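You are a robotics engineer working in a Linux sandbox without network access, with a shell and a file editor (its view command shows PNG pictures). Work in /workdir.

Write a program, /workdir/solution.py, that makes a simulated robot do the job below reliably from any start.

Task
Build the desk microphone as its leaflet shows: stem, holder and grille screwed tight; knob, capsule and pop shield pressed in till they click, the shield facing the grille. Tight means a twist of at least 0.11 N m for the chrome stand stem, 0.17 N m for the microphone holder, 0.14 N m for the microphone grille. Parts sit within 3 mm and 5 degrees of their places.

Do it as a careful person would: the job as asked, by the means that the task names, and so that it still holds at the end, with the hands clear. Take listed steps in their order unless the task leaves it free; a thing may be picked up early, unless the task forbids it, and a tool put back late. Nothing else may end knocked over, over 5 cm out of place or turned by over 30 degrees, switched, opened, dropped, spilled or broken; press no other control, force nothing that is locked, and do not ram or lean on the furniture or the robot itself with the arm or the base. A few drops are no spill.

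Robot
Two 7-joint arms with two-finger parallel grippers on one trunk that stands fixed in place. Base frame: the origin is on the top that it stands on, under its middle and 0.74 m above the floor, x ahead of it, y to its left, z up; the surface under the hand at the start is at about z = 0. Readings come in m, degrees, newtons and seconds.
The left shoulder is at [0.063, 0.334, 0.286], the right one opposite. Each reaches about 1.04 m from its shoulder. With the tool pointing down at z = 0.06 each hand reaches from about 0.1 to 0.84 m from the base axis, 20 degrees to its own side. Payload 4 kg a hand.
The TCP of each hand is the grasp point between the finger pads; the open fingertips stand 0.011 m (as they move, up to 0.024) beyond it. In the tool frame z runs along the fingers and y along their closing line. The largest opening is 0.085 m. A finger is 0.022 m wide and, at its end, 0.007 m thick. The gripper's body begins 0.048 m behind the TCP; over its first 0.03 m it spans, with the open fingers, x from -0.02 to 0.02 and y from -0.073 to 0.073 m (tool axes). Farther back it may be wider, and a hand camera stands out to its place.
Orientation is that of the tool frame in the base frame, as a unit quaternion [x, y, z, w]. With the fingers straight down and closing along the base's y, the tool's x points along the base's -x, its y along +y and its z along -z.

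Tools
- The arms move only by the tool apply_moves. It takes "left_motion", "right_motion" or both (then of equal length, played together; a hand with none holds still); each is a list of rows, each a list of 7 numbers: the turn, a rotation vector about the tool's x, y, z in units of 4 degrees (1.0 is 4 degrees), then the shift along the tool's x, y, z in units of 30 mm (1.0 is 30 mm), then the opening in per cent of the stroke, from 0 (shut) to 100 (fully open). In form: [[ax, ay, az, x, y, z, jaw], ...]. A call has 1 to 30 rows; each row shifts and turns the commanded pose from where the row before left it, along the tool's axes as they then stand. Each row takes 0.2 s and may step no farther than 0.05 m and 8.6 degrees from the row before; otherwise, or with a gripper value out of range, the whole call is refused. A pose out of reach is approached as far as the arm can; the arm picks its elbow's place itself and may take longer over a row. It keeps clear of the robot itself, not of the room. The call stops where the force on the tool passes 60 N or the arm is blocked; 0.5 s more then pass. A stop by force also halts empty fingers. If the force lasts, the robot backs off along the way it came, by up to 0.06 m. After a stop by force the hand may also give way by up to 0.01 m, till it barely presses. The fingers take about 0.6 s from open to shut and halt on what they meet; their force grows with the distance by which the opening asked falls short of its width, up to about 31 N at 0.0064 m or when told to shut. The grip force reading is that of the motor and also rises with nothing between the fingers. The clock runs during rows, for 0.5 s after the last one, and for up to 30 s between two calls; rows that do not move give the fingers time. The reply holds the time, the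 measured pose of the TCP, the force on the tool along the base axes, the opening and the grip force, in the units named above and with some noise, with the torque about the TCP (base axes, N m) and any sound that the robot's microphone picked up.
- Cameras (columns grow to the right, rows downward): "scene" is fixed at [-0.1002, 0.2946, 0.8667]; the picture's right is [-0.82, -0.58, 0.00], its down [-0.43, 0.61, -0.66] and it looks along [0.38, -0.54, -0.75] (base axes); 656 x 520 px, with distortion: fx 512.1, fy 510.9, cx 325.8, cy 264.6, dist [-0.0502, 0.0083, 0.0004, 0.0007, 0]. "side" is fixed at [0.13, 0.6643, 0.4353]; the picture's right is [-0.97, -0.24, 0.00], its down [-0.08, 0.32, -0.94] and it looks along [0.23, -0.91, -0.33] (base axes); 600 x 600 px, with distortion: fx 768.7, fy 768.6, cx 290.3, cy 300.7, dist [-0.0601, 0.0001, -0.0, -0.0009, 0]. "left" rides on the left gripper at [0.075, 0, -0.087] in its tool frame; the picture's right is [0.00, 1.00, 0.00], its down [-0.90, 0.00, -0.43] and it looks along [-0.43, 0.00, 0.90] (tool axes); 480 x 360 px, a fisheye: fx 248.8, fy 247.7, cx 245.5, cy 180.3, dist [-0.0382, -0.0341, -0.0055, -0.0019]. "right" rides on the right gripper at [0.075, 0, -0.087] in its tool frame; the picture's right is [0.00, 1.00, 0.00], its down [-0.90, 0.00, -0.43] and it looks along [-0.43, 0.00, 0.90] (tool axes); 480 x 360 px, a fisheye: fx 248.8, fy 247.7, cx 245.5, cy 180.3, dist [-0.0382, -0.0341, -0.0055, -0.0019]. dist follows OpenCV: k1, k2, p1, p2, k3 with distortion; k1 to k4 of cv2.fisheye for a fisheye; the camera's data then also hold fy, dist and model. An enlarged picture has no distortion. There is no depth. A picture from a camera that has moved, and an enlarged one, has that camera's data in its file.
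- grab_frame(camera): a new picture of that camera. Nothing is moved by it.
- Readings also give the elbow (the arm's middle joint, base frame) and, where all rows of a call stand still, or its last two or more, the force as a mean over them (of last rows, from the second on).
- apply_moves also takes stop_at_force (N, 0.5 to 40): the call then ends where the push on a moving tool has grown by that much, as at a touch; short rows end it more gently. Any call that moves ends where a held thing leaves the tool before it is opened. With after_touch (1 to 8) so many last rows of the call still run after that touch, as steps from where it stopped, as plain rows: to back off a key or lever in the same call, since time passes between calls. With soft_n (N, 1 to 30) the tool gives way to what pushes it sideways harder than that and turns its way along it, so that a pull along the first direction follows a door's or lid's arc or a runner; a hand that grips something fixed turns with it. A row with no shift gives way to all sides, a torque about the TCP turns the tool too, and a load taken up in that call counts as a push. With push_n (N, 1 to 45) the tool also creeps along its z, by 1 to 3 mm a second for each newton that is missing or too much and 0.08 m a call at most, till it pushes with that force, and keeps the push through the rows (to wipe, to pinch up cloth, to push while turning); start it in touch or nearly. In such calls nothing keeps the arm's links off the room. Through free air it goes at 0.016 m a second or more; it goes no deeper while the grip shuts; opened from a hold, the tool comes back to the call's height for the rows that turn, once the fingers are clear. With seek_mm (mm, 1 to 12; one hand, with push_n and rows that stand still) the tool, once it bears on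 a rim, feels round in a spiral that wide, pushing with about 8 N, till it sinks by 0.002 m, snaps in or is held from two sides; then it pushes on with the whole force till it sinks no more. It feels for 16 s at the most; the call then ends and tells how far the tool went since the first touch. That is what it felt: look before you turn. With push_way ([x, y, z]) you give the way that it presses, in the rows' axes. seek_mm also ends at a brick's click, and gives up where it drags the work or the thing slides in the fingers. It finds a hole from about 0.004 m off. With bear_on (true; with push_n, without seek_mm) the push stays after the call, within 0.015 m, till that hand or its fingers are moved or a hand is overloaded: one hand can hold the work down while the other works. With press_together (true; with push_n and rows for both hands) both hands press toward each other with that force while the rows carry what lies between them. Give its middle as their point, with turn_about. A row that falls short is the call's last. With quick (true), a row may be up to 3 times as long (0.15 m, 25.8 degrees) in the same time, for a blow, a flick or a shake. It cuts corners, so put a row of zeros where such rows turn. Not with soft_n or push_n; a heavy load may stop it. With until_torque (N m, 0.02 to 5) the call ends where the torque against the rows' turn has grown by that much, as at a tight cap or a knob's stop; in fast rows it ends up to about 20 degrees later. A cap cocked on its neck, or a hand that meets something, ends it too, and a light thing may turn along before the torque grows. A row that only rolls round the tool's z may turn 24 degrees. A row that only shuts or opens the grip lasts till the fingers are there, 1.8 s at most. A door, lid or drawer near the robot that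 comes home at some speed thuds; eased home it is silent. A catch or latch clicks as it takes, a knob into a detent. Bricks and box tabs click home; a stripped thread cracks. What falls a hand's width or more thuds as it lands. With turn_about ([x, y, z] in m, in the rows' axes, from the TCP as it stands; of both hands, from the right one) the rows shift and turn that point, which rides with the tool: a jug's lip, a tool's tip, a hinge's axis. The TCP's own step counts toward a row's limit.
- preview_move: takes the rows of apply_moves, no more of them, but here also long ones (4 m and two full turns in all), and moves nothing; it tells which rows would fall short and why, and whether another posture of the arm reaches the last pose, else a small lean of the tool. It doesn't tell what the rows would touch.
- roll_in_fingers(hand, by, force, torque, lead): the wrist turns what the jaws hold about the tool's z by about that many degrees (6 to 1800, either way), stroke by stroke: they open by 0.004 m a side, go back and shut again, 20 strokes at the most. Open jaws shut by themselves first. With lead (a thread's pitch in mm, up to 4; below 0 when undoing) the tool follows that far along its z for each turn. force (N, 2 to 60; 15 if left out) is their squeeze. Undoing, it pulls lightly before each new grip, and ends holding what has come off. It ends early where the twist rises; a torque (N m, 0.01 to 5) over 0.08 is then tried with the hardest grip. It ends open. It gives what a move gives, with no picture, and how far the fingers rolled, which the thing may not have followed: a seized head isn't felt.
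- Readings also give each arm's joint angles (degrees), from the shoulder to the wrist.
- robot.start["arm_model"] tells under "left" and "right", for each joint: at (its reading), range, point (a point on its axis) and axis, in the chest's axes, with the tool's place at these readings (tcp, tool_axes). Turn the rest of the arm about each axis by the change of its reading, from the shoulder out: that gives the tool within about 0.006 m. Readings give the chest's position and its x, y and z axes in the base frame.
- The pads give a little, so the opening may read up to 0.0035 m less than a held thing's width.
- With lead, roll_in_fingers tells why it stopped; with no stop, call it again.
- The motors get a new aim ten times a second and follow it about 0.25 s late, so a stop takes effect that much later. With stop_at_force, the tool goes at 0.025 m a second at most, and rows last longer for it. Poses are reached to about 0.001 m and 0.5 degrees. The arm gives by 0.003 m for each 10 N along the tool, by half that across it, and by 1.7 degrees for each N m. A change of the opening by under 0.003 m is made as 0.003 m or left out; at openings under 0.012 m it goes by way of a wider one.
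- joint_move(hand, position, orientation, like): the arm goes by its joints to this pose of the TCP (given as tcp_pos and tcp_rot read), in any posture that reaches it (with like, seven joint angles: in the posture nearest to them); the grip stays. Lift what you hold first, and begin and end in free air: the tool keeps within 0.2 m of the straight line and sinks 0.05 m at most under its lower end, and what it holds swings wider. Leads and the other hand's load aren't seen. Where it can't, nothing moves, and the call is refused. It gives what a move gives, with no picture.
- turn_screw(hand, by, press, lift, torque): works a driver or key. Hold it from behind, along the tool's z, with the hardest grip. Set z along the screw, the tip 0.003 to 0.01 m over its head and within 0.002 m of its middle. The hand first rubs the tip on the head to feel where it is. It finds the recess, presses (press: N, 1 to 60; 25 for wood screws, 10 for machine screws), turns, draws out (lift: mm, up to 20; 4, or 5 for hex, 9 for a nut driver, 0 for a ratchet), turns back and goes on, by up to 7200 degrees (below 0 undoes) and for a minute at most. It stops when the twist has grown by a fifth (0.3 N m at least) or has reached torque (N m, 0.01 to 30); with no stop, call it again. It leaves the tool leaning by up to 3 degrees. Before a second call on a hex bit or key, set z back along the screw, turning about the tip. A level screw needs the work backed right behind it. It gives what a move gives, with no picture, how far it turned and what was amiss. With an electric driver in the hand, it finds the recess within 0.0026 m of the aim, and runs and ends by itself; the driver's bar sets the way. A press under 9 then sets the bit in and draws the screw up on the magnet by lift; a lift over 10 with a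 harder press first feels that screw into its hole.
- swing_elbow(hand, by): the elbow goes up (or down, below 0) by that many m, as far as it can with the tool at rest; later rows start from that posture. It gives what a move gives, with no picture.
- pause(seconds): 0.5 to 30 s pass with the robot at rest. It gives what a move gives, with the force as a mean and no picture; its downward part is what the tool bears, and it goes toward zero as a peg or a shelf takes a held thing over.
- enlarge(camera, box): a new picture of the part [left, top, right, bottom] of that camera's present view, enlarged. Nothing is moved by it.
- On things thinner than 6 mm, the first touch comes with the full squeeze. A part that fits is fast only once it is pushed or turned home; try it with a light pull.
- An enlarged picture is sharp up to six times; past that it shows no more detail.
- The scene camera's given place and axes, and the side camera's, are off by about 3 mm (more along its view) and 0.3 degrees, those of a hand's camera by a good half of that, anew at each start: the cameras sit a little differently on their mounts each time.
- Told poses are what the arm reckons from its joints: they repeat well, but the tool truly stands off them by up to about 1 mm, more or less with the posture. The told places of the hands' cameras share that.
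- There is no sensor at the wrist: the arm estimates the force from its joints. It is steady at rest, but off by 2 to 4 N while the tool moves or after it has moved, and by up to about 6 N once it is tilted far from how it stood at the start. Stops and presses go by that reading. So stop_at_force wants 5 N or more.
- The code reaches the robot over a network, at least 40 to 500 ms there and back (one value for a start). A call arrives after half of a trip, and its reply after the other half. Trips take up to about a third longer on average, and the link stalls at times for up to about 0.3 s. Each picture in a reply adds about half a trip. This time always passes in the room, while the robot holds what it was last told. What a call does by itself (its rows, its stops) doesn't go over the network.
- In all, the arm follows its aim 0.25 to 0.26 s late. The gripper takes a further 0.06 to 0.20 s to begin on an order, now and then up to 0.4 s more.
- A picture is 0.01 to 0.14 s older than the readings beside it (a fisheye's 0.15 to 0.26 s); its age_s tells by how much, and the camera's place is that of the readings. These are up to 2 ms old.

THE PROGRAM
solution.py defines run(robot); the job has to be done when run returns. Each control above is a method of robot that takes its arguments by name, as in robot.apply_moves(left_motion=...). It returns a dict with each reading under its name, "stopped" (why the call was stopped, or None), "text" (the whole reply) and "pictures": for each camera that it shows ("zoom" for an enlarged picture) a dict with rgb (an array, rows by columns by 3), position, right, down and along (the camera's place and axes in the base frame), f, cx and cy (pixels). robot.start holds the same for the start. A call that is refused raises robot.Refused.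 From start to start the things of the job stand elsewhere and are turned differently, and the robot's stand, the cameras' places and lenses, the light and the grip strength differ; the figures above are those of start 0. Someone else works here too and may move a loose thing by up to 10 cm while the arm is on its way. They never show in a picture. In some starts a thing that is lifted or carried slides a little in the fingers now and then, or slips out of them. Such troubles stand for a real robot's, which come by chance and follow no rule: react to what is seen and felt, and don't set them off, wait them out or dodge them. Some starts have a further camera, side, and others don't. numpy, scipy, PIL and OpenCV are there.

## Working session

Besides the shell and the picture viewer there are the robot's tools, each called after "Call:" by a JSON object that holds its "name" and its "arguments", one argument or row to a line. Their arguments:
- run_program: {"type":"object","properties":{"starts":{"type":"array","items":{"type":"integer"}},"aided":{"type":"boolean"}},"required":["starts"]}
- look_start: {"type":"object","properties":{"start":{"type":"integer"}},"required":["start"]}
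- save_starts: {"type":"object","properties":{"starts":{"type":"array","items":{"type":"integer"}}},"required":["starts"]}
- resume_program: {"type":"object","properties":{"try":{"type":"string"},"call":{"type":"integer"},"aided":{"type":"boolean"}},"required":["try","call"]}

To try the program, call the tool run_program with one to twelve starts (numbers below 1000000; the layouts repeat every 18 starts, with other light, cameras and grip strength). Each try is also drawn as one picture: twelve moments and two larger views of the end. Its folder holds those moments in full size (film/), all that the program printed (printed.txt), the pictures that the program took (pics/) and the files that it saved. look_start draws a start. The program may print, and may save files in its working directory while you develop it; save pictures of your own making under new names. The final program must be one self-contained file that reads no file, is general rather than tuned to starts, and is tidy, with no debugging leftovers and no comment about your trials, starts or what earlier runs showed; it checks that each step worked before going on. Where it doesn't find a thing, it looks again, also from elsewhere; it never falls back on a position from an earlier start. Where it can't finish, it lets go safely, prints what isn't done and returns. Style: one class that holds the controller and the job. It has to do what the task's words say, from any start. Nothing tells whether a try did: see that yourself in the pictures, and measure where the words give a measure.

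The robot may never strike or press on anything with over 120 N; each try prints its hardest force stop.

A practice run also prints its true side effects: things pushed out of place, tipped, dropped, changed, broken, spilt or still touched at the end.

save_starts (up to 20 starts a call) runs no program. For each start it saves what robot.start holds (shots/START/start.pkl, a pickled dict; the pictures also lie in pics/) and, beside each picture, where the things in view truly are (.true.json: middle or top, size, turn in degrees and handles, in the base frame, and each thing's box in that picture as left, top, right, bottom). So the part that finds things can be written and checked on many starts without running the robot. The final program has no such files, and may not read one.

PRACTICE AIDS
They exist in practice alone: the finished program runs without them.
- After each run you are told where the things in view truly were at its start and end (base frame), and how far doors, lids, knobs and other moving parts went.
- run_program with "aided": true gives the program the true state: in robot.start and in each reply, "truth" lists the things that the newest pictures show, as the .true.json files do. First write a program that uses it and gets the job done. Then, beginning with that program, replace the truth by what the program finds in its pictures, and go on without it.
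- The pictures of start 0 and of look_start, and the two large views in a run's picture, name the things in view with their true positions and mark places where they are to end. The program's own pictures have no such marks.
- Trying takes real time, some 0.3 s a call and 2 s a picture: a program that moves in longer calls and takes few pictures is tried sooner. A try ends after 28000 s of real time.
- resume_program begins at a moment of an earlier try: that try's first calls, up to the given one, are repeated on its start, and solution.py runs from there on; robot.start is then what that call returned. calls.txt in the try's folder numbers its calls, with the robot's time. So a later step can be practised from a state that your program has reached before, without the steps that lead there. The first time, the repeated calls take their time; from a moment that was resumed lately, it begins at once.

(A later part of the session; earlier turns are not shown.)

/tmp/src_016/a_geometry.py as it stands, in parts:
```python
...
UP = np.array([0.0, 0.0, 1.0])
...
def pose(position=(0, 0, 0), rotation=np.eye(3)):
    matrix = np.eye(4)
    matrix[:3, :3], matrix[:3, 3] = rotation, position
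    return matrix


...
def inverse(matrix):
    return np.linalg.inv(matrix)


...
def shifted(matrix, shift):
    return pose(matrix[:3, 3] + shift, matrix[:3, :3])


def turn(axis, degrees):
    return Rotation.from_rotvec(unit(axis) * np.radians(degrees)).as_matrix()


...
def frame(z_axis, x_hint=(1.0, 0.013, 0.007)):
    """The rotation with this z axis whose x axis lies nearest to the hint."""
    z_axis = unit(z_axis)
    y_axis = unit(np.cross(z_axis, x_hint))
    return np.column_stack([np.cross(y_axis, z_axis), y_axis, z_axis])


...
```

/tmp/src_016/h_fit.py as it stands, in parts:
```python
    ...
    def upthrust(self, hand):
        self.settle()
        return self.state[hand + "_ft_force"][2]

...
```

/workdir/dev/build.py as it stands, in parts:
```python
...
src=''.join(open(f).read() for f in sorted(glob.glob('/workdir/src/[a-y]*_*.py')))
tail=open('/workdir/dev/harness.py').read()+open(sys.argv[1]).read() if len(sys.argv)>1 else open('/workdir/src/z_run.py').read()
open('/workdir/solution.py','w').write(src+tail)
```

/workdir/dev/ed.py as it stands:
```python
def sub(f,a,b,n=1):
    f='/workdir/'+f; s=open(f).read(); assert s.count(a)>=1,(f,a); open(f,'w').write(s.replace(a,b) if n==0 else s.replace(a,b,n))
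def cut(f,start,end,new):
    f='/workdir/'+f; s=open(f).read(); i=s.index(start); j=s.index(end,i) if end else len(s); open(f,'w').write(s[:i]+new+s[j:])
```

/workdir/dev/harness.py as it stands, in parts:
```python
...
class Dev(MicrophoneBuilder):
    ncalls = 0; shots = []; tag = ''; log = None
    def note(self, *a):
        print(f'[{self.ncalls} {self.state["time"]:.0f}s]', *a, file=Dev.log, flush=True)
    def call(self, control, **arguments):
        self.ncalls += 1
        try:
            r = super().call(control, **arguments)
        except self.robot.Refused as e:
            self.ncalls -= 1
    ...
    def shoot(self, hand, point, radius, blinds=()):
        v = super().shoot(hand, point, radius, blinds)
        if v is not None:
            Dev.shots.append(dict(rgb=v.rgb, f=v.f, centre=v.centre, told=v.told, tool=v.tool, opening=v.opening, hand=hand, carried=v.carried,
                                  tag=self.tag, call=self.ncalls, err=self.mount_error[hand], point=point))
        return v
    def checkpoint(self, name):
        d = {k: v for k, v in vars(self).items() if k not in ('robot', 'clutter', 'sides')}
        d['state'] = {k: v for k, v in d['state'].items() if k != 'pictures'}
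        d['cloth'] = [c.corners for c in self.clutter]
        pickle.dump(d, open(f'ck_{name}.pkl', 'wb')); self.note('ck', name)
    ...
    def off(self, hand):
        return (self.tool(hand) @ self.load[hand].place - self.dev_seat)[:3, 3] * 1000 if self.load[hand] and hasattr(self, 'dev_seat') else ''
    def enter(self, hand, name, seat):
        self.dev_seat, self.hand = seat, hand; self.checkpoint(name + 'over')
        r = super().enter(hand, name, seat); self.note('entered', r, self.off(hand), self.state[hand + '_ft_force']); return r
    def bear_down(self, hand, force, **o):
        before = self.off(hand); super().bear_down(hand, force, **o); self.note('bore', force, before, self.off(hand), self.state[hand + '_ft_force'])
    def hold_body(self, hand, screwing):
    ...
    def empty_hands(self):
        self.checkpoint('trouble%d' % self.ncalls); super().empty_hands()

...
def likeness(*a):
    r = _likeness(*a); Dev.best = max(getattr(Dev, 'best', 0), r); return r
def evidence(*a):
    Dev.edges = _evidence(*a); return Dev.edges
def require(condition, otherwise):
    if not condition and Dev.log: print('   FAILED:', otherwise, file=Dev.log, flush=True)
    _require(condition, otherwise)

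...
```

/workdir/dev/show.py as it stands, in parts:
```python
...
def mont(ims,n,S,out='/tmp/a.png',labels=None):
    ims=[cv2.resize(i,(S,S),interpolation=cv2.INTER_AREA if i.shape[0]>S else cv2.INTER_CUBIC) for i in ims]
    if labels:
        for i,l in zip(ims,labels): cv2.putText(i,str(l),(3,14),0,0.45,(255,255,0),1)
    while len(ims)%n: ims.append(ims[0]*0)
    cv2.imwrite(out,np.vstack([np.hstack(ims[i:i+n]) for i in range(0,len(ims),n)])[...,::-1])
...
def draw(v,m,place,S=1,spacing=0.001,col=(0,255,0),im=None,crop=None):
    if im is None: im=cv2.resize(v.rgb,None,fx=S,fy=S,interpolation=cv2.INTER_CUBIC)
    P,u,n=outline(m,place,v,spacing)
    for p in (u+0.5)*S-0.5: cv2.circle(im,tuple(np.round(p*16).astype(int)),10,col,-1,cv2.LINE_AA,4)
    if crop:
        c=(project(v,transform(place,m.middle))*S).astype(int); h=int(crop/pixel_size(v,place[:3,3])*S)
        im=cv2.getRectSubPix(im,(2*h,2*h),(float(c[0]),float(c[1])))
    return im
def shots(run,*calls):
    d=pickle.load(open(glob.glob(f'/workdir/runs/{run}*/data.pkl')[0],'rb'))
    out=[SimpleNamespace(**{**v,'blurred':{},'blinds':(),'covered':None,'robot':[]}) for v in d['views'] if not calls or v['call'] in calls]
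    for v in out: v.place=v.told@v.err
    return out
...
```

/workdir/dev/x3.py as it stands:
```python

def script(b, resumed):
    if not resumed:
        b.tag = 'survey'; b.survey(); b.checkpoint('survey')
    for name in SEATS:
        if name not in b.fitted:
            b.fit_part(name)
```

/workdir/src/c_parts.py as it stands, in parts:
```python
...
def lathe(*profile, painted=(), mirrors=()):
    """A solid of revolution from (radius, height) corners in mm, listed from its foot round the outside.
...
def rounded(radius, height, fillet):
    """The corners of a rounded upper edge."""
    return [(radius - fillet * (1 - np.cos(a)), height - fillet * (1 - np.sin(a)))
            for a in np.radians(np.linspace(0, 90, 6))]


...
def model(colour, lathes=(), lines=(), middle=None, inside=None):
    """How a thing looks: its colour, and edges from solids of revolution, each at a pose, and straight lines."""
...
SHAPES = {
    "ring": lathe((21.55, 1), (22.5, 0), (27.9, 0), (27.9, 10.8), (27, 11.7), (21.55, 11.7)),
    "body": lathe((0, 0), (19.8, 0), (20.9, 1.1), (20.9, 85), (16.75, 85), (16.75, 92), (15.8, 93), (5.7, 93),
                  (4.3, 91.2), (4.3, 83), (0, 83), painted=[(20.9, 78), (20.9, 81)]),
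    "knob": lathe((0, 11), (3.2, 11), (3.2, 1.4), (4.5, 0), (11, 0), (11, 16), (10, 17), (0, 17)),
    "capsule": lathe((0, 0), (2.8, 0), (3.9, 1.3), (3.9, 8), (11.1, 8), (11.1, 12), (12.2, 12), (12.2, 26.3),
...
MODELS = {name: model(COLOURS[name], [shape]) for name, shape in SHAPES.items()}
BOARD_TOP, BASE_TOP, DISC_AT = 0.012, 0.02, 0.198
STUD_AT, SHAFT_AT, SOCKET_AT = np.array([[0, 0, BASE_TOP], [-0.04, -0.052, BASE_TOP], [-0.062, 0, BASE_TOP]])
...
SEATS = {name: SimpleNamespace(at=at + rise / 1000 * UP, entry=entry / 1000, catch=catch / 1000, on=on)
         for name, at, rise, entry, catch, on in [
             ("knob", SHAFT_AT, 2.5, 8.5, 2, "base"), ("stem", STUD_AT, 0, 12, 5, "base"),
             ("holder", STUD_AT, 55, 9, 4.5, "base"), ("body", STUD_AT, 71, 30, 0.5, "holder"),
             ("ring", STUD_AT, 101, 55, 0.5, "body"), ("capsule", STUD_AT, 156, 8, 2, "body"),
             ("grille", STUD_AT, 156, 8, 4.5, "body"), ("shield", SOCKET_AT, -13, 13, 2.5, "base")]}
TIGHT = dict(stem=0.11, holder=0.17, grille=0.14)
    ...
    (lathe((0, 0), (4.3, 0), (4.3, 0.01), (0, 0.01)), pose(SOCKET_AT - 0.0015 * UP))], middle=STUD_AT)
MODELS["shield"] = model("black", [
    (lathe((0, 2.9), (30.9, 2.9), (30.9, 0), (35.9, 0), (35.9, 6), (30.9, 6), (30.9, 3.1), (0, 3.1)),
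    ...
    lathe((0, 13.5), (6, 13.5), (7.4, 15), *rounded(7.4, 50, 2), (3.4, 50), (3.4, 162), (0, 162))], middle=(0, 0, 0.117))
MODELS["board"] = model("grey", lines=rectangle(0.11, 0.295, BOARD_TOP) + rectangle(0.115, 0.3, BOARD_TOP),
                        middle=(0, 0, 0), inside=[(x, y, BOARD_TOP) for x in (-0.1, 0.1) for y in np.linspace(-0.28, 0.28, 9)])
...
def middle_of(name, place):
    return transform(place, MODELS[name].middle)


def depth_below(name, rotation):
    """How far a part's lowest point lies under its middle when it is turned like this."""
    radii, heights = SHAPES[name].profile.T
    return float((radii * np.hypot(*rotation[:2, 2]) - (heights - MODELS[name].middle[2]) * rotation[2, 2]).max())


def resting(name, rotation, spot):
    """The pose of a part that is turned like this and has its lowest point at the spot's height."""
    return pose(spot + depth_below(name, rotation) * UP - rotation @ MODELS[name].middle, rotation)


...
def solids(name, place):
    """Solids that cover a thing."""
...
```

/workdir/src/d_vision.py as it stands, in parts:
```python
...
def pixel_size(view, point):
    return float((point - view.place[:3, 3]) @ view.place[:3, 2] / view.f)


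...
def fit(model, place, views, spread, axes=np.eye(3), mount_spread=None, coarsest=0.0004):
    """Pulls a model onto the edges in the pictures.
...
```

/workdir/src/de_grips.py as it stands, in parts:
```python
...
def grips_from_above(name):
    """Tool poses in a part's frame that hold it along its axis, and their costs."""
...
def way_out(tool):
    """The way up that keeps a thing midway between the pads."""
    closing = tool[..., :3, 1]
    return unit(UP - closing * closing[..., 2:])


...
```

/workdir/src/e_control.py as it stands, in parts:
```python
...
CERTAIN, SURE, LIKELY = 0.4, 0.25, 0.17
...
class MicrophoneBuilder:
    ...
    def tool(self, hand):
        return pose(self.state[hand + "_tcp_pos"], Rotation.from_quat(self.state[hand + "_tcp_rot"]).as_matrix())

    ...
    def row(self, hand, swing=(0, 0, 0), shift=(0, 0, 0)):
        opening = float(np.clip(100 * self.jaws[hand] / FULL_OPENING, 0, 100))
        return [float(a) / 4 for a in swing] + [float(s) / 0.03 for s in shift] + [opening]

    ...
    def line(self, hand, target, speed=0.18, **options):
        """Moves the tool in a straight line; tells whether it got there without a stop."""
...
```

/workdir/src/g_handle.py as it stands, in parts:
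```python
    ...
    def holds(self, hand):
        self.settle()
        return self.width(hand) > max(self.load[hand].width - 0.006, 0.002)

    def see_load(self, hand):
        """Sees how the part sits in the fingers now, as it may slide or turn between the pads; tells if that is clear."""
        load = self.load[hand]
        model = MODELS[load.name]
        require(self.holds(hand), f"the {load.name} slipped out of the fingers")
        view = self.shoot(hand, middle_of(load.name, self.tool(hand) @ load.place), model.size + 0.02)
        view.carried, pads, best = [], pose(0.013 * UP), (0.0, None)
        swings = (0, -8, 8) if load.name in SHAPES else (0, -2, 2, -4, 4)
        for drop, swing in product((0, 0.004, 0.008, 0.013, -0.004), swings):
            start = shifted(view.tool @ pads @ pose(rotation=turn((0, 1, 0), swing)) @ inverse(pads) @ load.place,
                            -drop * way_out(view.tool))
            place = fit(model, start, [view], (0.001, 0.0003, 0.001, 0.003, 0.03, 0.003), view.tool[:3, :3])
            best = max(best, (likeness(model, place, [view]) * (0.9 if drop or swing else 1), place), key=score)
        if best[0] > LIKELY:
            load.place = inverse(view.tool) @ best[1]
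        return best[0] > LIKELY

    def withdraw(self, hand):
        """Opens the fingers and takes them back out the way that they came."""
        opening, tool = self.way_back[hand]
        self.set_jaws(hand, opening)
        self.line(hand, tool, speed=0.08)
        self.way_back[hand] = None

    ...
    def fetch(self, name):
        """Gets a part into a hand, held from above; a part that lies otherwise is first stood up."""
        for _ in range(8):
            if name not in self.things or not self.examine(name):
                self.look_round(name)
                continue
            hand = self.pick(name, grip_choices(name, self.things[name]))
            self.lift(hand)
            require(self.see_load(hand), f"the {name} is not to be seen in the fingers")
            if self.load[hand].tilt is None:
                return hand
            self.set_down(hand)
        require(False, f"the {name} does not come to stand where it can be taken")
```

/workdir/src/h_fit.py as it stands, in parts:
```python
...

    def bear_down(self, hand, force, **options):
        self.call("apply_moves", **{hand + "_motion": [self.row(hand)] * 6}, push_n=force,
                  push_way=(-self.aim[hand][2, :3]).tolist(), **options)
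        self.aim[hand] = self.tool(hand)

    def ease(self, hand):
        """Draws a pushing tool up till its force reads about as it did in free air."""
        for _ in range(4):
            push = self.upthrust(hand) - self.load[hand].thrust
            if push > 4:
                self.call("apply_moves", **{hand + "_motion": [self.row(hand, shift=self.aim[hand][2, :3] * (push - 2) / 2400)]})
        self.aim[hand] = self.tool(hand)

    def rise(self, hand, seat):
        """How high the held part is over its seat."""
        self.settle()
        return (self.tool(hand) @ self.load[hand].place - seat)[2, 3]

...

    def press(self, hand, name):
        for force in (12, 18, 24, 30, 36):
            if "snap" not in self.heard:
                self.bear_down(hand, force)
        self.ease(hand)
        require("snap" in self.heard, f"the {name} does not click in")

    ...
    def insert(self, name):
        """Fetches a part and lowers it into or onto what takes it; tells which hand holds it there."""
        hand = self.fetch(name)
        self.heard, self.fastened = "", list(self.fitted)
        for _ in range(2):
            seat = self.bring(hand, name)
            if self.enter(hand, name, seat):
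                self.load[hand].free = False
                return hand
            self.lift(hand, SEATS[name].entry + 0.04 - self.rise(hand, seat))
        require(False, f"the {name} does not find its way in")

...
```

View /tmp/a.png

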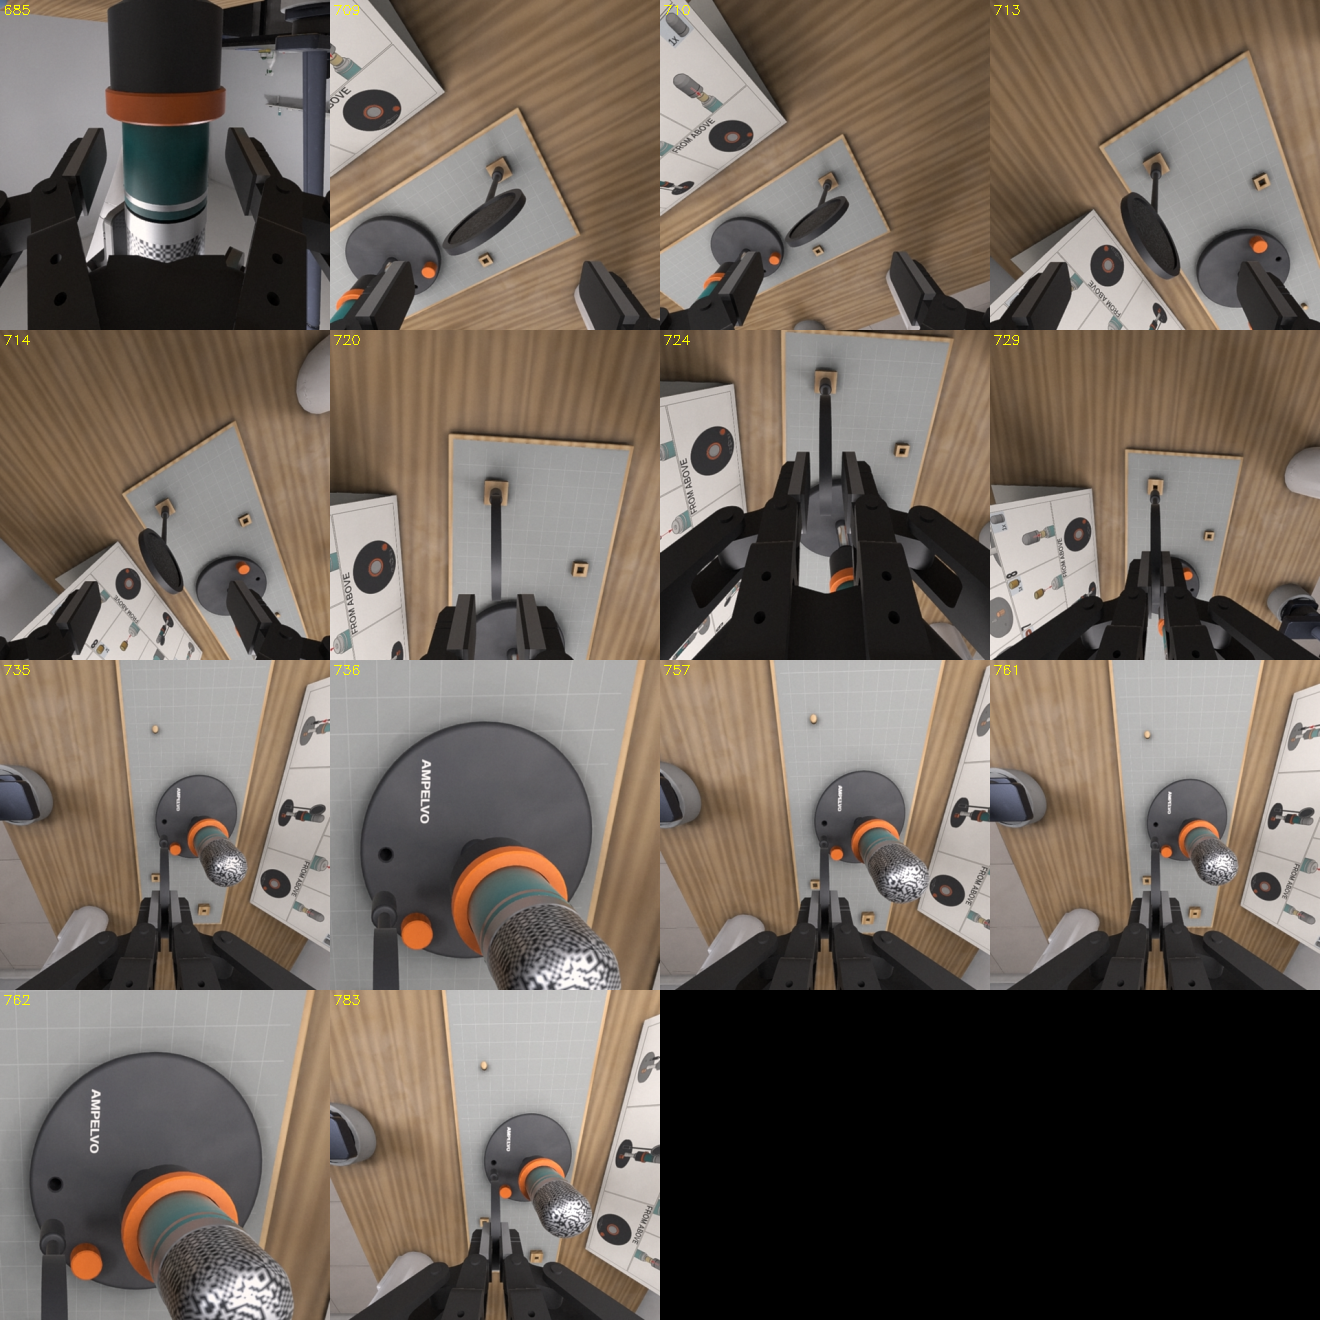

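```bash
cd /workdir; cat > /tmp/u11.py <<'E'
import sys; sys.path.insert(0,'/workdir/dev')
from show import *
collar=model('black',[lathe((0,13.5),(6,13.5),(7.4,15),*rounded(7.4,50,2),(3.4,50),(3.4,60),(0,60))],middle=(0,0,0.032))
held=inverse(grips_from_above('shield')[0][0]); print(held)
ims=[]
for v in shots('017_start6',724,729,735,736,761,762,783):
    pads=pose(0.013*UP); res=[]
    for swing in np.arange(-8,8.1,0.5):
        P=v.tool@pads@pose(rotation=turn((0,1,0),swing))@inverse(pads)@held
        v.carried=[solids('shield',inverse(v.tool)@P)[2].corners]; v.covered=None
        F=fit(collar,P,[v],(0.001,0.001,0.0001,1e-4,1e-4,1e-4),v.tool[:3,:3])
        res.append((evidence(collar,F,[v]),swing,F))
    res.sort(key=score,reverse=True); F=res[0][2]
    print(v.call,[(round(r[0],2),float(r[1])) for r in res[:6]],(inverse(v.tool)@F)[:3,3]*1000,'px %.2f'%(1000*pixel_size(v,F[:3,3])))
    v.carried=[solids('shield',inverse(v.tool)@F)[2].corners]; v.covered=None
    ims.append(draw(v,collar,F,S=4,spacing=0.0015,crop=0.03))
mont(ims,4,320)
E
python3 /tmp/u11.py
```

```text
[[ 0.     1.     0.     0.   ]
 [ 1.    -0.     0.     0.   ]
 [-0.    -0.    -1.     0.236]
 [ 0.     0.     0.     1.   ]]
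724 [(0.75, 0.0), (0.74, -0.5), (0.74, 0.5), (0.72, -1.0), (0.71, -1.5), (0.67, -6.0)] [ -1.41   -0.094 236.077] px 0.95
729 [(0.66, -1.0), (0.66, -0.5), (0.65, 0.0), (0.63, -1.5), (0.61, -6.5), (0.58, 0.5)] [ -2.793  -0.588 236.049] px 1.15
735 [(0.57, -7.0), (0.56, -6.5), (0.53, -7.5), (0.47, -6.0), (0.46, 0.5), (0.45, -2.5)] [-26.431  -0.33  234.42 ] px 1.30
736 [(0.63, 0.0), (0.62, -0.5), (0.61, -1.0), (0.52, -7.0), (0.49, -6.5), (0.47, -2.5)] [ -1.428  -0.898 236.079] px 0.44
761 [(0.57, -7.0), (0.56, -7.5), (0.54, -6.5), (0.5, -6.0), (0.48, -3.5), (0.45, -4.5)] [-26.285  -0.045 234.42 ] px 1.31
762 [(0.66, 0.0), (0.65, -0.5), (0.64, -1.0), (0.62, -1.5), (0.51, -3.5), (0.51, -3.0)] [ -2.824  -0.792 236.075] px 0.44
783 [(0.71, -7.5), (0.55, -3.5), (0.53, -7.0), (0.47, -4.5), (0.47, -3.0), (0.44, -6.5)] [-29.635  -0.122 234.17 ] px 1.32
```

View /tmp/a.png

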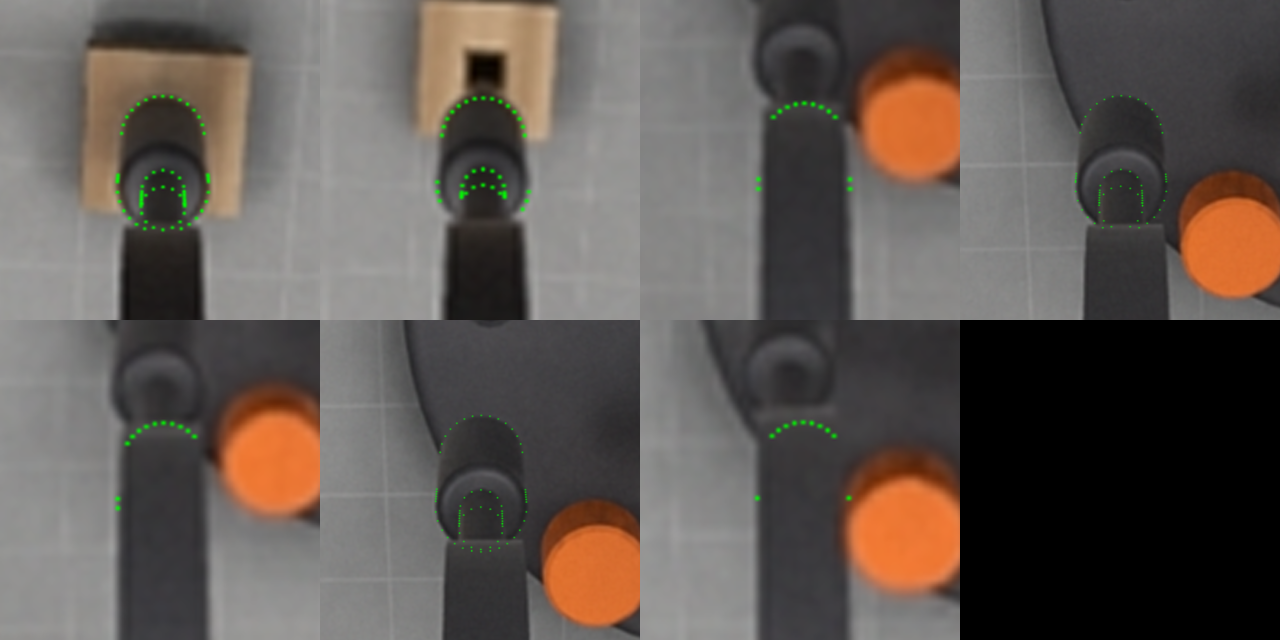

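```bash
cd /workdir; python3 - <<'E'
import sys; sys.path.insert(0,'dev')
from ed import *
H='src/h_fit.py'; G='src/g_handle.py'; C='src/c_parts.py'
cut(C,'MODELS["shield"] =','MODELS["board"]','''DISC = lathe((0, 2.9), (30.9, 2.9), (30.9, 0), (35.9, 0), (35.9, 6), (30.9, 6), (30.9, 3.1), (0, 3.1))
COLLAR = [(0, 13.5), (6, 13.5), (7.4, 15), *rounded(7.4, 50, 2)]
MODELS["shield"] = model("black", [(DISC, pose((-0.003, 0, DISC_AT), frame((1, 0, 0), UP))),
                                   lathe(*COLLAR, (3.4, 50), (3.4, 162), (0, 162))], middle=(0, 0, 0.117))
MODELS["collar"] = model("black", [lathe(*COLLAR, (0, 50))], middle=(0, 0, 0.032))
''')
cut(C,'def depth_below','def resting','''def depth_below(name, rotation):
    """How far a part's lowest point lies under its middle when it is turned like this."""
    depths = []
    for shape, offset in MODELS[name].lathes:
        axis, origin = rotation @ offset[:3, 2], rotation @ (offset[:3, 3] - MODELS[name].middle)
        depths.append((shape.profile @ [np.hypot(*axis[:2]), -axis[2]]).max() - origin[2])
    return float(max(depths))


''')
cut(G,'    def see_load','    def withdraw','''    def see_load(self, hand):
        """Sees how the part sits in the fingers now, as it may slide or turn between the pads; tells if that is clear."""
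        load, pads, best = self.load[hand], pose(0.013 * UP), (0.0, None)
        require(self.holds(hand), f"the {load.name} slipped out of the fingers")
        if load.name in SHAPES:
            shown, spread = load.name, (0.001, 0.0003, 0.001, 0.003, 0.03, 0.003)
            slips = list(product((0, 0.004, 0.008, 0.013, -0.004), (0, -8, 8)))
        else:
            shown, spread = "collar", (0.001, 0.001, 1e-4, 1e-4, 1e-4, 1e-4)
            slips = [(0, swing) for swing in np.arange(-5, 5.1, 0.5)]
        model = MODELS[shown]
        view = self.shoot(hand, middle_of(shown, self.tool(hand) @ load.place), model.size + 0.02)
        view.carried = []
        for drop, swing in slips:
            start = shifted(view.tool @ pads @ pose(rotation=turn((0, 1, 0), swing)) @ inverse(pads) @ load.place,
                            -drop * way_out(view.tool))
            place = fit(model, start, [view], spread, view.tool[:3, :3])
            best = max(best, (likeness(model, place, [view]) * (0.9 if drop or swing else 1), place), key=score)
        if best[0] > LIKELY:
            load.place = inverse(view.tool) @ best[1]
        return best[0] > LIKELY

''')
sub(H,'''    def bear_down(self, hand, force, **options):
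        self.call("apply_moves", **{hand + "_motion": [self.row(hand)] * 6}, push_n=force,
                  push_way=(-self.aim[hand][2, :3]).tolist(), **options)
        self.aim[hand] = self.tool(hand)
''','''    def bear_down(self, hand, force, **options):
        """Pushes straight down with this force; tells why the push ended early, if it did."""
        reply = self.call("apply_moves", **{hand + "_motion": [self.row(hand)] * 6}, push_n=force,
                          push_way=(-self.aim[hand][2, :3]).tolist(), **options)
        self.aim[hand] = self.tool(hand)
        return reply["stopped"] or ""
''')
cut(H,'    def enter(','    def press','''    def lower(self, hand, seat):
        self.load[hand].thrust = self.upthrust(hand)
        self.line(hand, shifted(self.aim[hand], -(self.rise(hand, seat) + 0.003) * UP), speed=0.012, stop_at_force=5)

    def feel_for_way(self, hand, force):
        """Rubs the held part round on what it bears on; tells whether it sank in."""
        stop = self.bear_down(hand, force, seek_mm=3)
        self.ease(hand)
        return "sank" in stop or "snap" in self.heard

    def enter(self, hand, name, seat):
        """Lowers the held part to where its thread or catch bears it; tells whether it got there."""
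        load, deep = self.load[hand], SEATS[name].catch + 0.0013
        self.lower(hand, seat)
        if name == "shield":
            if self.feel_for_way(hand, 10):
                return True
            # Its foot is out of the camera's sight, but now stands on the base, which tells how far down it is held.
            load.place = load.place @ pose((SEATS[name].entry - self.rise(hand, seat)) * UP)
            return False
        for force in (10, 14):
            if self.rise(hand, seat) > deep and "snap" not in self.heard:
                self.feel_for_way(hand, force)
        return "snap" in self.heard or self.rise(hand, seat) < deep or (self.see_load(hand) and self.rise(hand, seat) < deep)

''')
sub(H,'        for _ in range(2):\n            seat','        for _ in range(2 if name in SHAPES else 5):\n            seat')
sub('dev/harness.py',"super().bear_down(hand, force, **o); self.note('bore', force, before, self.off(hand), self.state[hand + '_ft_force'])","r = super().bear_down(hand, force, **o); self.note('bore', force, before, self.off(hand), self.state[hand + '_ft_force']); return r")
E
echo /workdir/runs/017_start6/ck_grille.pkl > dev/resume.txt; python3 dev/build.py dev/x3.py; head -3 runs/017_start6/calls.txt; tail -2 runs/017_start6/calls.txt
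```

```text
1 4.7 s joint_move
2 12.5 s joint_move
3 13.7 s pause
785 1619.5 s pause
786 1620.7 s apply_moves
```

```bash
cd /workdir; echo /workdir/runs/016_start6/ck_capsule.pkl > dev/resume.txt
```

```text
(no output)
```

Call:
{"name": "resume_program", "arguments": {
  "try": "016_start6",
  "call": 549
}}

```text
start 6: the program ran to its end; ended at 3838 s after 1493 calls; force stops 0; side effects: none; picture: runs/018_start6/film.png
truly, at the start (base frame, m): teal microphone body middle [0.127, 0.0, 0.021], turned -94.0 degrees; orange channel ring middle [0.129, -0.132, 0.006], turned -17.0 degrees; chrome stand stem middle [0.21, 0.145, 0.021], turned 31.0 degrees; microphone holder middle [0.25, 0.242, 0.035], turned -126.0 degrees; gold capsule middle [0.314, -0.211, 0.026], turned -19.0 degrees; microphone grille middle [0.309, -0.325, 0.033], turned 166.0 degrees; orange gain knob middle [0.258, -0.262, 0.021], turned 45.0 degrees; pop shield middle [0.377, -0.282, 0.129], turned -90.0 degrees; microphone leaflet middle [0.594, -0.062, 0.133], turned -89.0 degrees; microphone base middle [0.335, -0.05, 0.028], turned -90.0 degrees; microphone board middle [0.32, -0.05, 0.013], turned -90.0 degrees
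truly, at the end (base frame, m): teal microphone body middle [0.336, -0.05, 0.15], turned -93.0 degrees; orange channel ring middle [0.336, -0.05, 0.139], turned 58.0 degrees; chrome stand stem middle [0.335, -0.05, 0.064], turned 59.0 degrees; microphone holder middle [0.335, -0.05, 0.11], turned 167.0 degrees; gold capsule middle [0.336, -0.05, 0.202], turned 56.0 degrees; microphone grille middle [0.336, -0.05, 0.214], turned 112.0 degrees; orange gain knob middle [0.295, -0.102, 0.043], turned 88.0 degrees; pop shield middle [0.233, -0.396, 0.012], turned 33.0 degrees; microphone base middle [0.335, -0.05, 0.028], turned -91.0 degrees
Trouble with the shield: the shield does not find its way in.
Trouble with the shield: the shield is not to be seen.
Trouble with the shield: the shield is not to be seen.
Trouble with the shield: the shield is not to be seen.
Trouble with the shield: the shield is not to be seen.
Trouble with the shield: the shield is not to be seen.
Trouble with the shield: the shield is not to be seen.
Trouble with the shield: the shield is not to be seen.
Trouble with the shield: the shield is not to be seen.
Trouble with the shield: the shield is not to be seen.
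RuntimeError: the shield could not be fitted
```

```bash
cd /workdir; cat runs/018_start6/log.txt | cut -c1-220 | grep -v "^    " | tail -32
```

```text
[1522 2918s] found {}
[1535 2942s] on seat shield seen 0.11
[1535 2942s] look_round shield
   FAILED: the shield is not to be seen
[1634 3108s] ck trouble1634
[1634 3108s] look_round None
[1659 3151s] found {}
[1672 3174s] on seat shield seen 0.10
[1672 3174s] look_round shield
   FAILED: the shield is not to be seen
[1771 3354s] ck trouble1771
[1771 3354s] look_round None
[1798 3389s] found {}
[1811 3413s] on seat shield seen 0.10
[1811 3413s] look_round shield
   FAILED: the shield is not to be seen
[1910 3596s] ck trouble1910
[1910 3596s] look_round None
[1930 3645s] found {}
[1943 3670s] on seat shield seen 0.19
[1943 3670s] look_round shield
   FAILED: the shield is not to be seen
   FAILED: the shield could not be fitted
[2042 3836s] Traceback (most recent call last):
  File "solution.py", line 1973, in run
  File "solution.py", line 1984, in script
  File "solution.py", line 1949, in fit_part
  File "solution.py", line 1881, in fit_part
  File "solution.py", line 1960, in require
  File "solution.py", line 1031, in require
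RuntimeError: the shield could not be fitted
```

```bash
cd /workdir; cat runs/018_start6/log.txt | cut -c1-200 | grep -v "^    " | sed -n '12,62p'
```

```text
[656 1257s] apply_moves {'stop_at_force': 5}  STOP: stopped in row 5 (left hand): the force on the tool changed by as much as was asked []
[657 1258s] entered True [0.47 0.06 5.2 ] [0.2, -0.2, -0.4]
[658 1309s] roll_in_fingers {'hand': 'left', 'by': 720, 'lead': 2.0, 'force': 15, 'torque': 0.203} 720.0 STOP:  []
[658 1309s] ck hold
[672 1331s] holding [340.6 -56.1 168.3] [-0.62  0.74 -0.27] -0.9623200457356683 [1.9, -0.1, -1.4] 0.0413
[673 1386s] roll_in_fingers {'hand': 'left', 'by': 720, 'lead': 2.0, 'force': 15, 'torque': 0.203} 546.0 STOP: the twist at the wrist rose to the torque asked for []
[688 1415s] on seat grille seen 0.62 [ 0.81 -0.05  0.99] tilt 0.2 yaw 0.0
[688 1415s] ck grille
[697 1429s] examine shield True seen 0.60 [ 381.35 -278.82  128.4 ] tilt 4.5 
[701 1438s] take shield right None slant 5 w 6/18
[718 1458s] load shield seen 0.73 foot [  0.39   0.26 235.98] axis [-0.06 -0.  ] moved 0.41 mm 0.0 deg w 6.0
[724 1468s] load shield seen 0.63 foot [  0.34   0.15 235.98] axis [-0.06 -0.  ] moved 0.12 mm 0.0 deg w 6.0
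[725 1468s] seat shield [ 0.07  0.11 -0.11] seen 0.70
[732 1478s] ck shieldover
[734 1482s] apply_moves {'stop_at_force': 5}  STOP: stopped in row 9 (right hand): the force on the tool changed by as much as was asked []
[735 1499s] apply_moves {'push_n': 10, 'seek_mm': 3}  STOP:  []
[735 1499s] bore 10 [0.56 0.23 0.43] [ 1.6   1.08 -0.17] [-3.2, -0.4, 5.5]
[740 1505s] entered False [ 1.3   0.95 13.  ] [-2.9, 1.3, 2.4]
[744 1508s] load shield seen 0.42 foot [  2.21  -0.1  223.01] axis [-0.06  0.  ] moved 1.91 mm 0.0 deg w 6.0
[745 1508s] seat shield [ 0.09 -0.17 -0.02] seen 0.70
[752 1518s] ck shieldover
[754 1521s] apply_moves {'stop_at_force': 5}  STOP: stopped in row 4 (right hand): the force on the tool changed by as much as was asked []
[755 1539s] apply_moves {'push_n': 10, 'seek_mm': 3}  STOP:  []
[755 1539s] bore 10 [-0.31  0.6  12.9 ] [ 0.59 -1.16 12.61] [-0.2, 2.7, 5.5]
[758 1542s] entered False [-0.78 -1.35 13.  ] [1.0, 2.6, 2.7]
[762 1546s] load shield seen 0.35 foot [ -2.15   0.37 223.11] axis [ 1.44 -0.  ] moved 4.39 mm 1.5 deg w 6.0
[763 1546s] seat shield [ 0.18  0.21 -0.06] seen 0.64
[764 1549s] apply_moves {'stop_at_force': 8}  STOP: stopped in row 4 (right hand): the force on the tool changed by as much as was asked []
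[765 1550s] ck shieldover
[766 1552s] apply_moves {'stop_at_force': 5}  STOP: stopped in row 3 (right hand): the force on the tool changed by as much as was asked []
[767 1569s] apply_moves {'push_n': 10, 'seek_mm': 3}  STOP:  []
[767 1569s] bore 10 [ 0.5  -1.36 25.35] [ 1.52  0.02 25.06] [-3.6, -0.3, 5.7]
[770 1572s] entered False [ 1.62 -0.74 13.  ] [-2.5, 0.5, 0.2]
[774 1576s] load shield seen 0.66 foot [  3.99  -0.16 235.11] axis [-0.56 -0.  ] moved 6.47 mm 2.0 deg w 6.0
[775 1576s] seat shield [-0.01 -0.19 -0.2 ] seen 0.69
[782 1586s] ck shieldover
[784 1590s] apply_moves {'stop_at_force': 5}  STOP: stopped in row 9 (right hand): the force on the tool changed by as much as was asked []
[785 1607s] apply_moves {'push_n': 10, 'seek_mm': 3}  STOP:  []
[785 1607s] bore 10 [-0.57 -0.95  0.76] [1.21 0.84 0.37] [-2.6, 1.0, 7.3]
[788 1611s] entered False [ 1.53  0.34 13.  ] [-1.6, 1.5, 1.4]
[792 1615s] load shield seen 0.40 foot [  5.99  -0.33 222.79] axis [-0.56 -0.  ] moved 2.12 mm 0.0 deg w 6.0
[793 1615s] seat shield [ 0.16 -0.18  0.25] seen 0.70
[794 1618s] apply_moves {'stop_at_force': 8}  STOP: stopped in row 3 (right hand): the force on the tool changed by as much as was asked []
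[795 1619s] ck shieldover
[796 1620s] apply_moves {'stop_at_force': 5}  STOP: stopped in row 2 (right hand): the force on the tool changed by as much as was asked []
[797 1638s] apply_moves {'push_n': 10, 'seek_mm': 3}  STOP:  []
[797 1638s] bore 10 [-0.02 -0.1  24.89] [ 1.17  1.8  24.99] [1.5, 0.4, 7.6]
[800 1641s] entered False [ 0.38  1.09 13.  ] [0.2, 0.8, 4.7]
   FAILED: the shield does not find its way in
[801 1643s] ck trouble801
[811 1658s] load shield seen 0.77 foot [  0.97   0.15 234.79] axis [-0.06 -0.  ] moved 5.16 mm 0.5 deg w 6.0
```

```bash
cd /workdir; python3 - <<'E'
import sys; sys.path.insert(0,'dev')
from ed import *
H='src/h_fit.py'; G='src/g_handle.py'; C='src/c_parts.py'
cut(H,'    def lower(','    def press','''    def lower(self, hand, seat):
        self.load[hand].thrust = self.upthrust(hand)
        self.line(hand, shifted(self.aim[hand], -(self.rise(hand, seat) + 0.003) * UP), speed=0.012, stop_at_force=5)

    def gauge_shield(self, hand):
        """Touches the base with the shield's foot, which the camera cannot see, to learn how far down it hangs."""
        load, start = self.load[hand], self.aim[hand]
        beside = self.things["base"] @ pose(SOCKET_AT + [0, 0.014, 0])
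        self.line(hand, shifted(start, (beside - self.tool(hand) @ load.place)[:3, 3] + 0.02 * UP), speed=0.06)
        self.lower(hand, shifted(beside, -0.012 * UP))
        load.place = load.place @ pose(-self.rise(hand, beside) * UP)
        self.line(hand, start, speed=0.06)

    def enter(self, hand, name, seat):
        """Lowers the held part to where its thread or catch bears it, feeling for the way where it sticks."""
        def deep():
            return "snap" in self.heard or self.rise(hand, seat) < SEATS[name].catch + 0.0013

        self.lower(hand, seat)
        for force in (10, 14):
            if not deep():
                self.bear_down(hand, force, seek_mm=3)
                self.ease(hand)
        return deep() or (self.see_load(hand) and deep())

''')
sub(H,'''        """Pushes straight down with this force; tells why the push ended early, if it did."""
        reply = self.call("apply_moves", **{hand + "_motion": [self.row(hand)] * 6}, push_n=force,
                          push_way=(-self.aim[hand][2, :3]).tolist(), **options)
        self.aim[hand] = self.tool(hand)
        return reply["stopped"] or ""
''','''        self.call("apply_moves", **{hand + "_motion": [self.row(hand)] * 6}, push_n=force,
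                  push_way=(-self.aim[hand][2, :3]).tolist(), **options)
        self.aim[hand] = self.tool(hand)
''')
sub(H,'''        require(self.see_load(hand), f"the {name} is not to be seen in the fingers")
        seat =''','''        if name == "shield" and self.see_load(hand):
            self.gauge_shield(hand)
        require(self.see_load(hand), f"the {name} is not to be seen in the fingers")
        seat =''')
sub(H,'range(2 if name in SHAPES else 5)','range(2 if name in SHAPES else 4)')
sub(C,'("shield", SOCKET_AT, -13, 13, 2.5, "base")','("shield", SOCKET_AT, -13, 13, 2, "base")')
sub('dev/harness.py',"self.checkpoint('trouble%d' % self.ncalls); super","self.checkpoint('trouble%d' % self.ncalls); Dev.troubles += 1\n        if Dev.troubles > Dev.most: raise KeyError('too many troubles')\n        super")
sub('dev/harness.py',"ncalls = 0;","troubles = 0; most = 4; ncalls = 0;")
E
sed -i 's/^def script(b, resumed):/def script(b, resumed):\n    Dev.most = 0/' dev/x3.py; python3 dev/build.py dev/x3.py
```

```text
(no output)
```

Call:
{"name": "resume_program", "arguments": {
  "try": "016_start6",
  "call": 549
}}

```text
start 6: the program ran to its end; ended at 1500 s after 190 calls; force stops 0; side effects: none; picture: runs/019_start6/film.png
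truly, at the start (base frame, m): teal microphone body middle [0.127, 0.0, 0.021], turned -94.0 degrees; orange channel ring middle [0.129, -0.132, 0.006], turned -17.0 degrees; chrome stand stem middle [0.21, 0.145, 0.021], turned 31.0 degrees; microphone holder middle [0.25, 0.242, 0.035], turned -126.0 degrees; gold capsule middle [0.314, -0.211, 0.026], turned -19.0 degrees; microphone grille middle [0.309, -0.325, 0.033], turned 166.0 degrees; orange gain knob middle [0.258, -0.262, 0.021], turned 45.0 degrees; pop shield middle [0.377, -0.282, 0.129], turned -90.0 degrees; microphone leaflet middle [0.594, -0.062, 0.133], turned -89.0 degrees; microphone base middle [0.335, -0.05, 0.028], turned -90.0 degrees; microphone board middle [0.32, -0.05, 0.013], turned -90.0 degrees
truly, at the end (base frame, m): teal microphone body middle [0.336, -0.05, 0.15], turned -106.0 degrees; orange channel ring middle [0.335, -0.05, 0.139], turned 57.0 degrees; chrome stand stem middle [0.335, -0.05, 0.064], turned 59.0 degrees; microphone holder middle [0.335, -0.05, 0.11], turned 167.0 degrees; gold capsule middle [0.336, -0.05, 0.202], turned 44.0 degrees; microphone grille middle [0.336, -0.05, 0.214], turned 165.0 degrees; orange gain knob middle [0.295, -0.102, 0.043], turned 88.0 degrees; pop shield middle [0.273, -0.049, 0.135], turned -90.0 degrees; microphone base middle [0.335, -0.05, 0.028], turned -91.0 degrees; microphone board middle [0.32, -0.05, 0.013], turned -90.0 degrees; microphone leaflet middle [0.594, -0.062, 0.133], turned -89.0 degrees
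```

```bash
cd /workdir; cat runs/019_start6/log.txt | cut -c1-220 | grep -v "^    " | tail -32
```

```text
[582 1140s] load grille seen 0.73 foot [-13.61   0.26  34.41] axis [34.35  0.02] moved 7.04 mm 8.3 deg w 41.5
[593 1160s] load grille seen 0.76 foot [-16.55   0.25  36.47] axis [33.61  0.02] moved 3.59 mm 0.9 deg w 41.5
[614 1194s] examine grille True seen 0.60 [ 306.13 -452.21   25.89] tilt 0.0 
[616 1200s] take grille right None slant 0 w 41/53
[627 1214s] load grille seen 0.72 foot [ 0.84  0.09 35.61] axis [0.61 0.  ] moved 1.69 mm 0.6 deg w 41.5
[634 1226s] load grille seen 0.67 foot [ 0.91  0.11 35.08] axis [1.14 0.03] moved 0.54 mm 0.5 deg w 41.5
[635 1226s] seat grille [ 0.49 -0.05  0.53] seen 0.65
[642 1236s] ck grilleover
[644 1239s] apply_moves {'stop_at_force': 5}  STOP: stopped in row 5 (right hand): the force on the tool changed by as much as was asked []
[645 1240s] entered True [ 0.23 -0.14  4.81] [-0.6, 0.5, -1.3]
[646 1300s] roll_in_fingers {'hand': 'right', 'by': 720, 'lead': 2.0, 'force': 15, 'torque': 0.203} 720.0 STOP:  []
[646 1300s] ck hold
[664 1326s] holding [339.3 -43.2 165.9] [-0.5  -0.87 -0.  ] -0.9999989995307798 [-1.4, -5.7, 3.8] 0.0415
[665 1383s] roll_in_fingers {'hand': 'right', 'by': 720, 'lead': 2.0, 'force': 15, 'torque': 0.203} 560.0 STOP: the twist at the wrist rose to the torque asked for []
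[678 1406s] on seat grille seen 0.62 [ 0.45 -0.16  1.05] tilt 0.2 yaw 0.0
[678 1406s] ck grille
[687 1420s] examine shield True seen 0.59 [ 381.53 -278.6   128.38] tilt 4.5 
[691 1429s] take shield right None slant 5 w 6/18
[702 1442s] load shield seen 0.81 foot [ -0.45  -1.16 235.95] axis [-0.05  0.  ] moved 1.51 mm 0.0 deg w 6.0
[708 1452s] load shield seen 0.65 foot [ -0.52  -1.45 235.95] axis [-0.05  0.  ] moved 0.30 mm 0.0 deg w 6.0
[711 1458s] apply_moves {'stop_at_force': 5}  STOP: stopped in row 12 (right hand): the force on the tool changed by as much as was asked []
[715 1462s] load shield seen 0.66 foot [ -0.41  -1.51 235.31] axis [-0.05  0.  ] moved 0.12 mm 0.0 deg w 6.0
[716 1462s] seat shield [-0.03 -0.15  0.22] seen 0.69
[722 1472s] ck shieldover
[723 1474s] apply_moves {'stop_at_force': 5}  STOP: stopped in row 9 (right hand): the force on the tool changed by as much as was asked []
[724 1476s] entered True [-0.04  0.69  0.17] [0.4, 0.4, 2.0]
[725 1477s] bore 12 [-0.04  0.69  0.17] [ 0.83  0.89 -0.23] [-1.8, 0.0, 12.1]
[726 1479s] bore 18 [ 0.83  0.89 -0.23] [ 1.36  1.15 -0.23] [-2.0, -1.4, 17.2]
[727 1481s] apply_moves {'push_n': 24}  STOP:  ['heard: snap']
[727 1481s] bore 24 [ 1.36  1.15 -0.23] [ 1.56  1.42 -1.23] [-4.3, -2.7, 24.9]
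[739 1500s] on seat shield seen 0.54 [-0.68  0.52 -1.69] tilt 0.5 yaw 0.3
[739 1500s] ck shield
```

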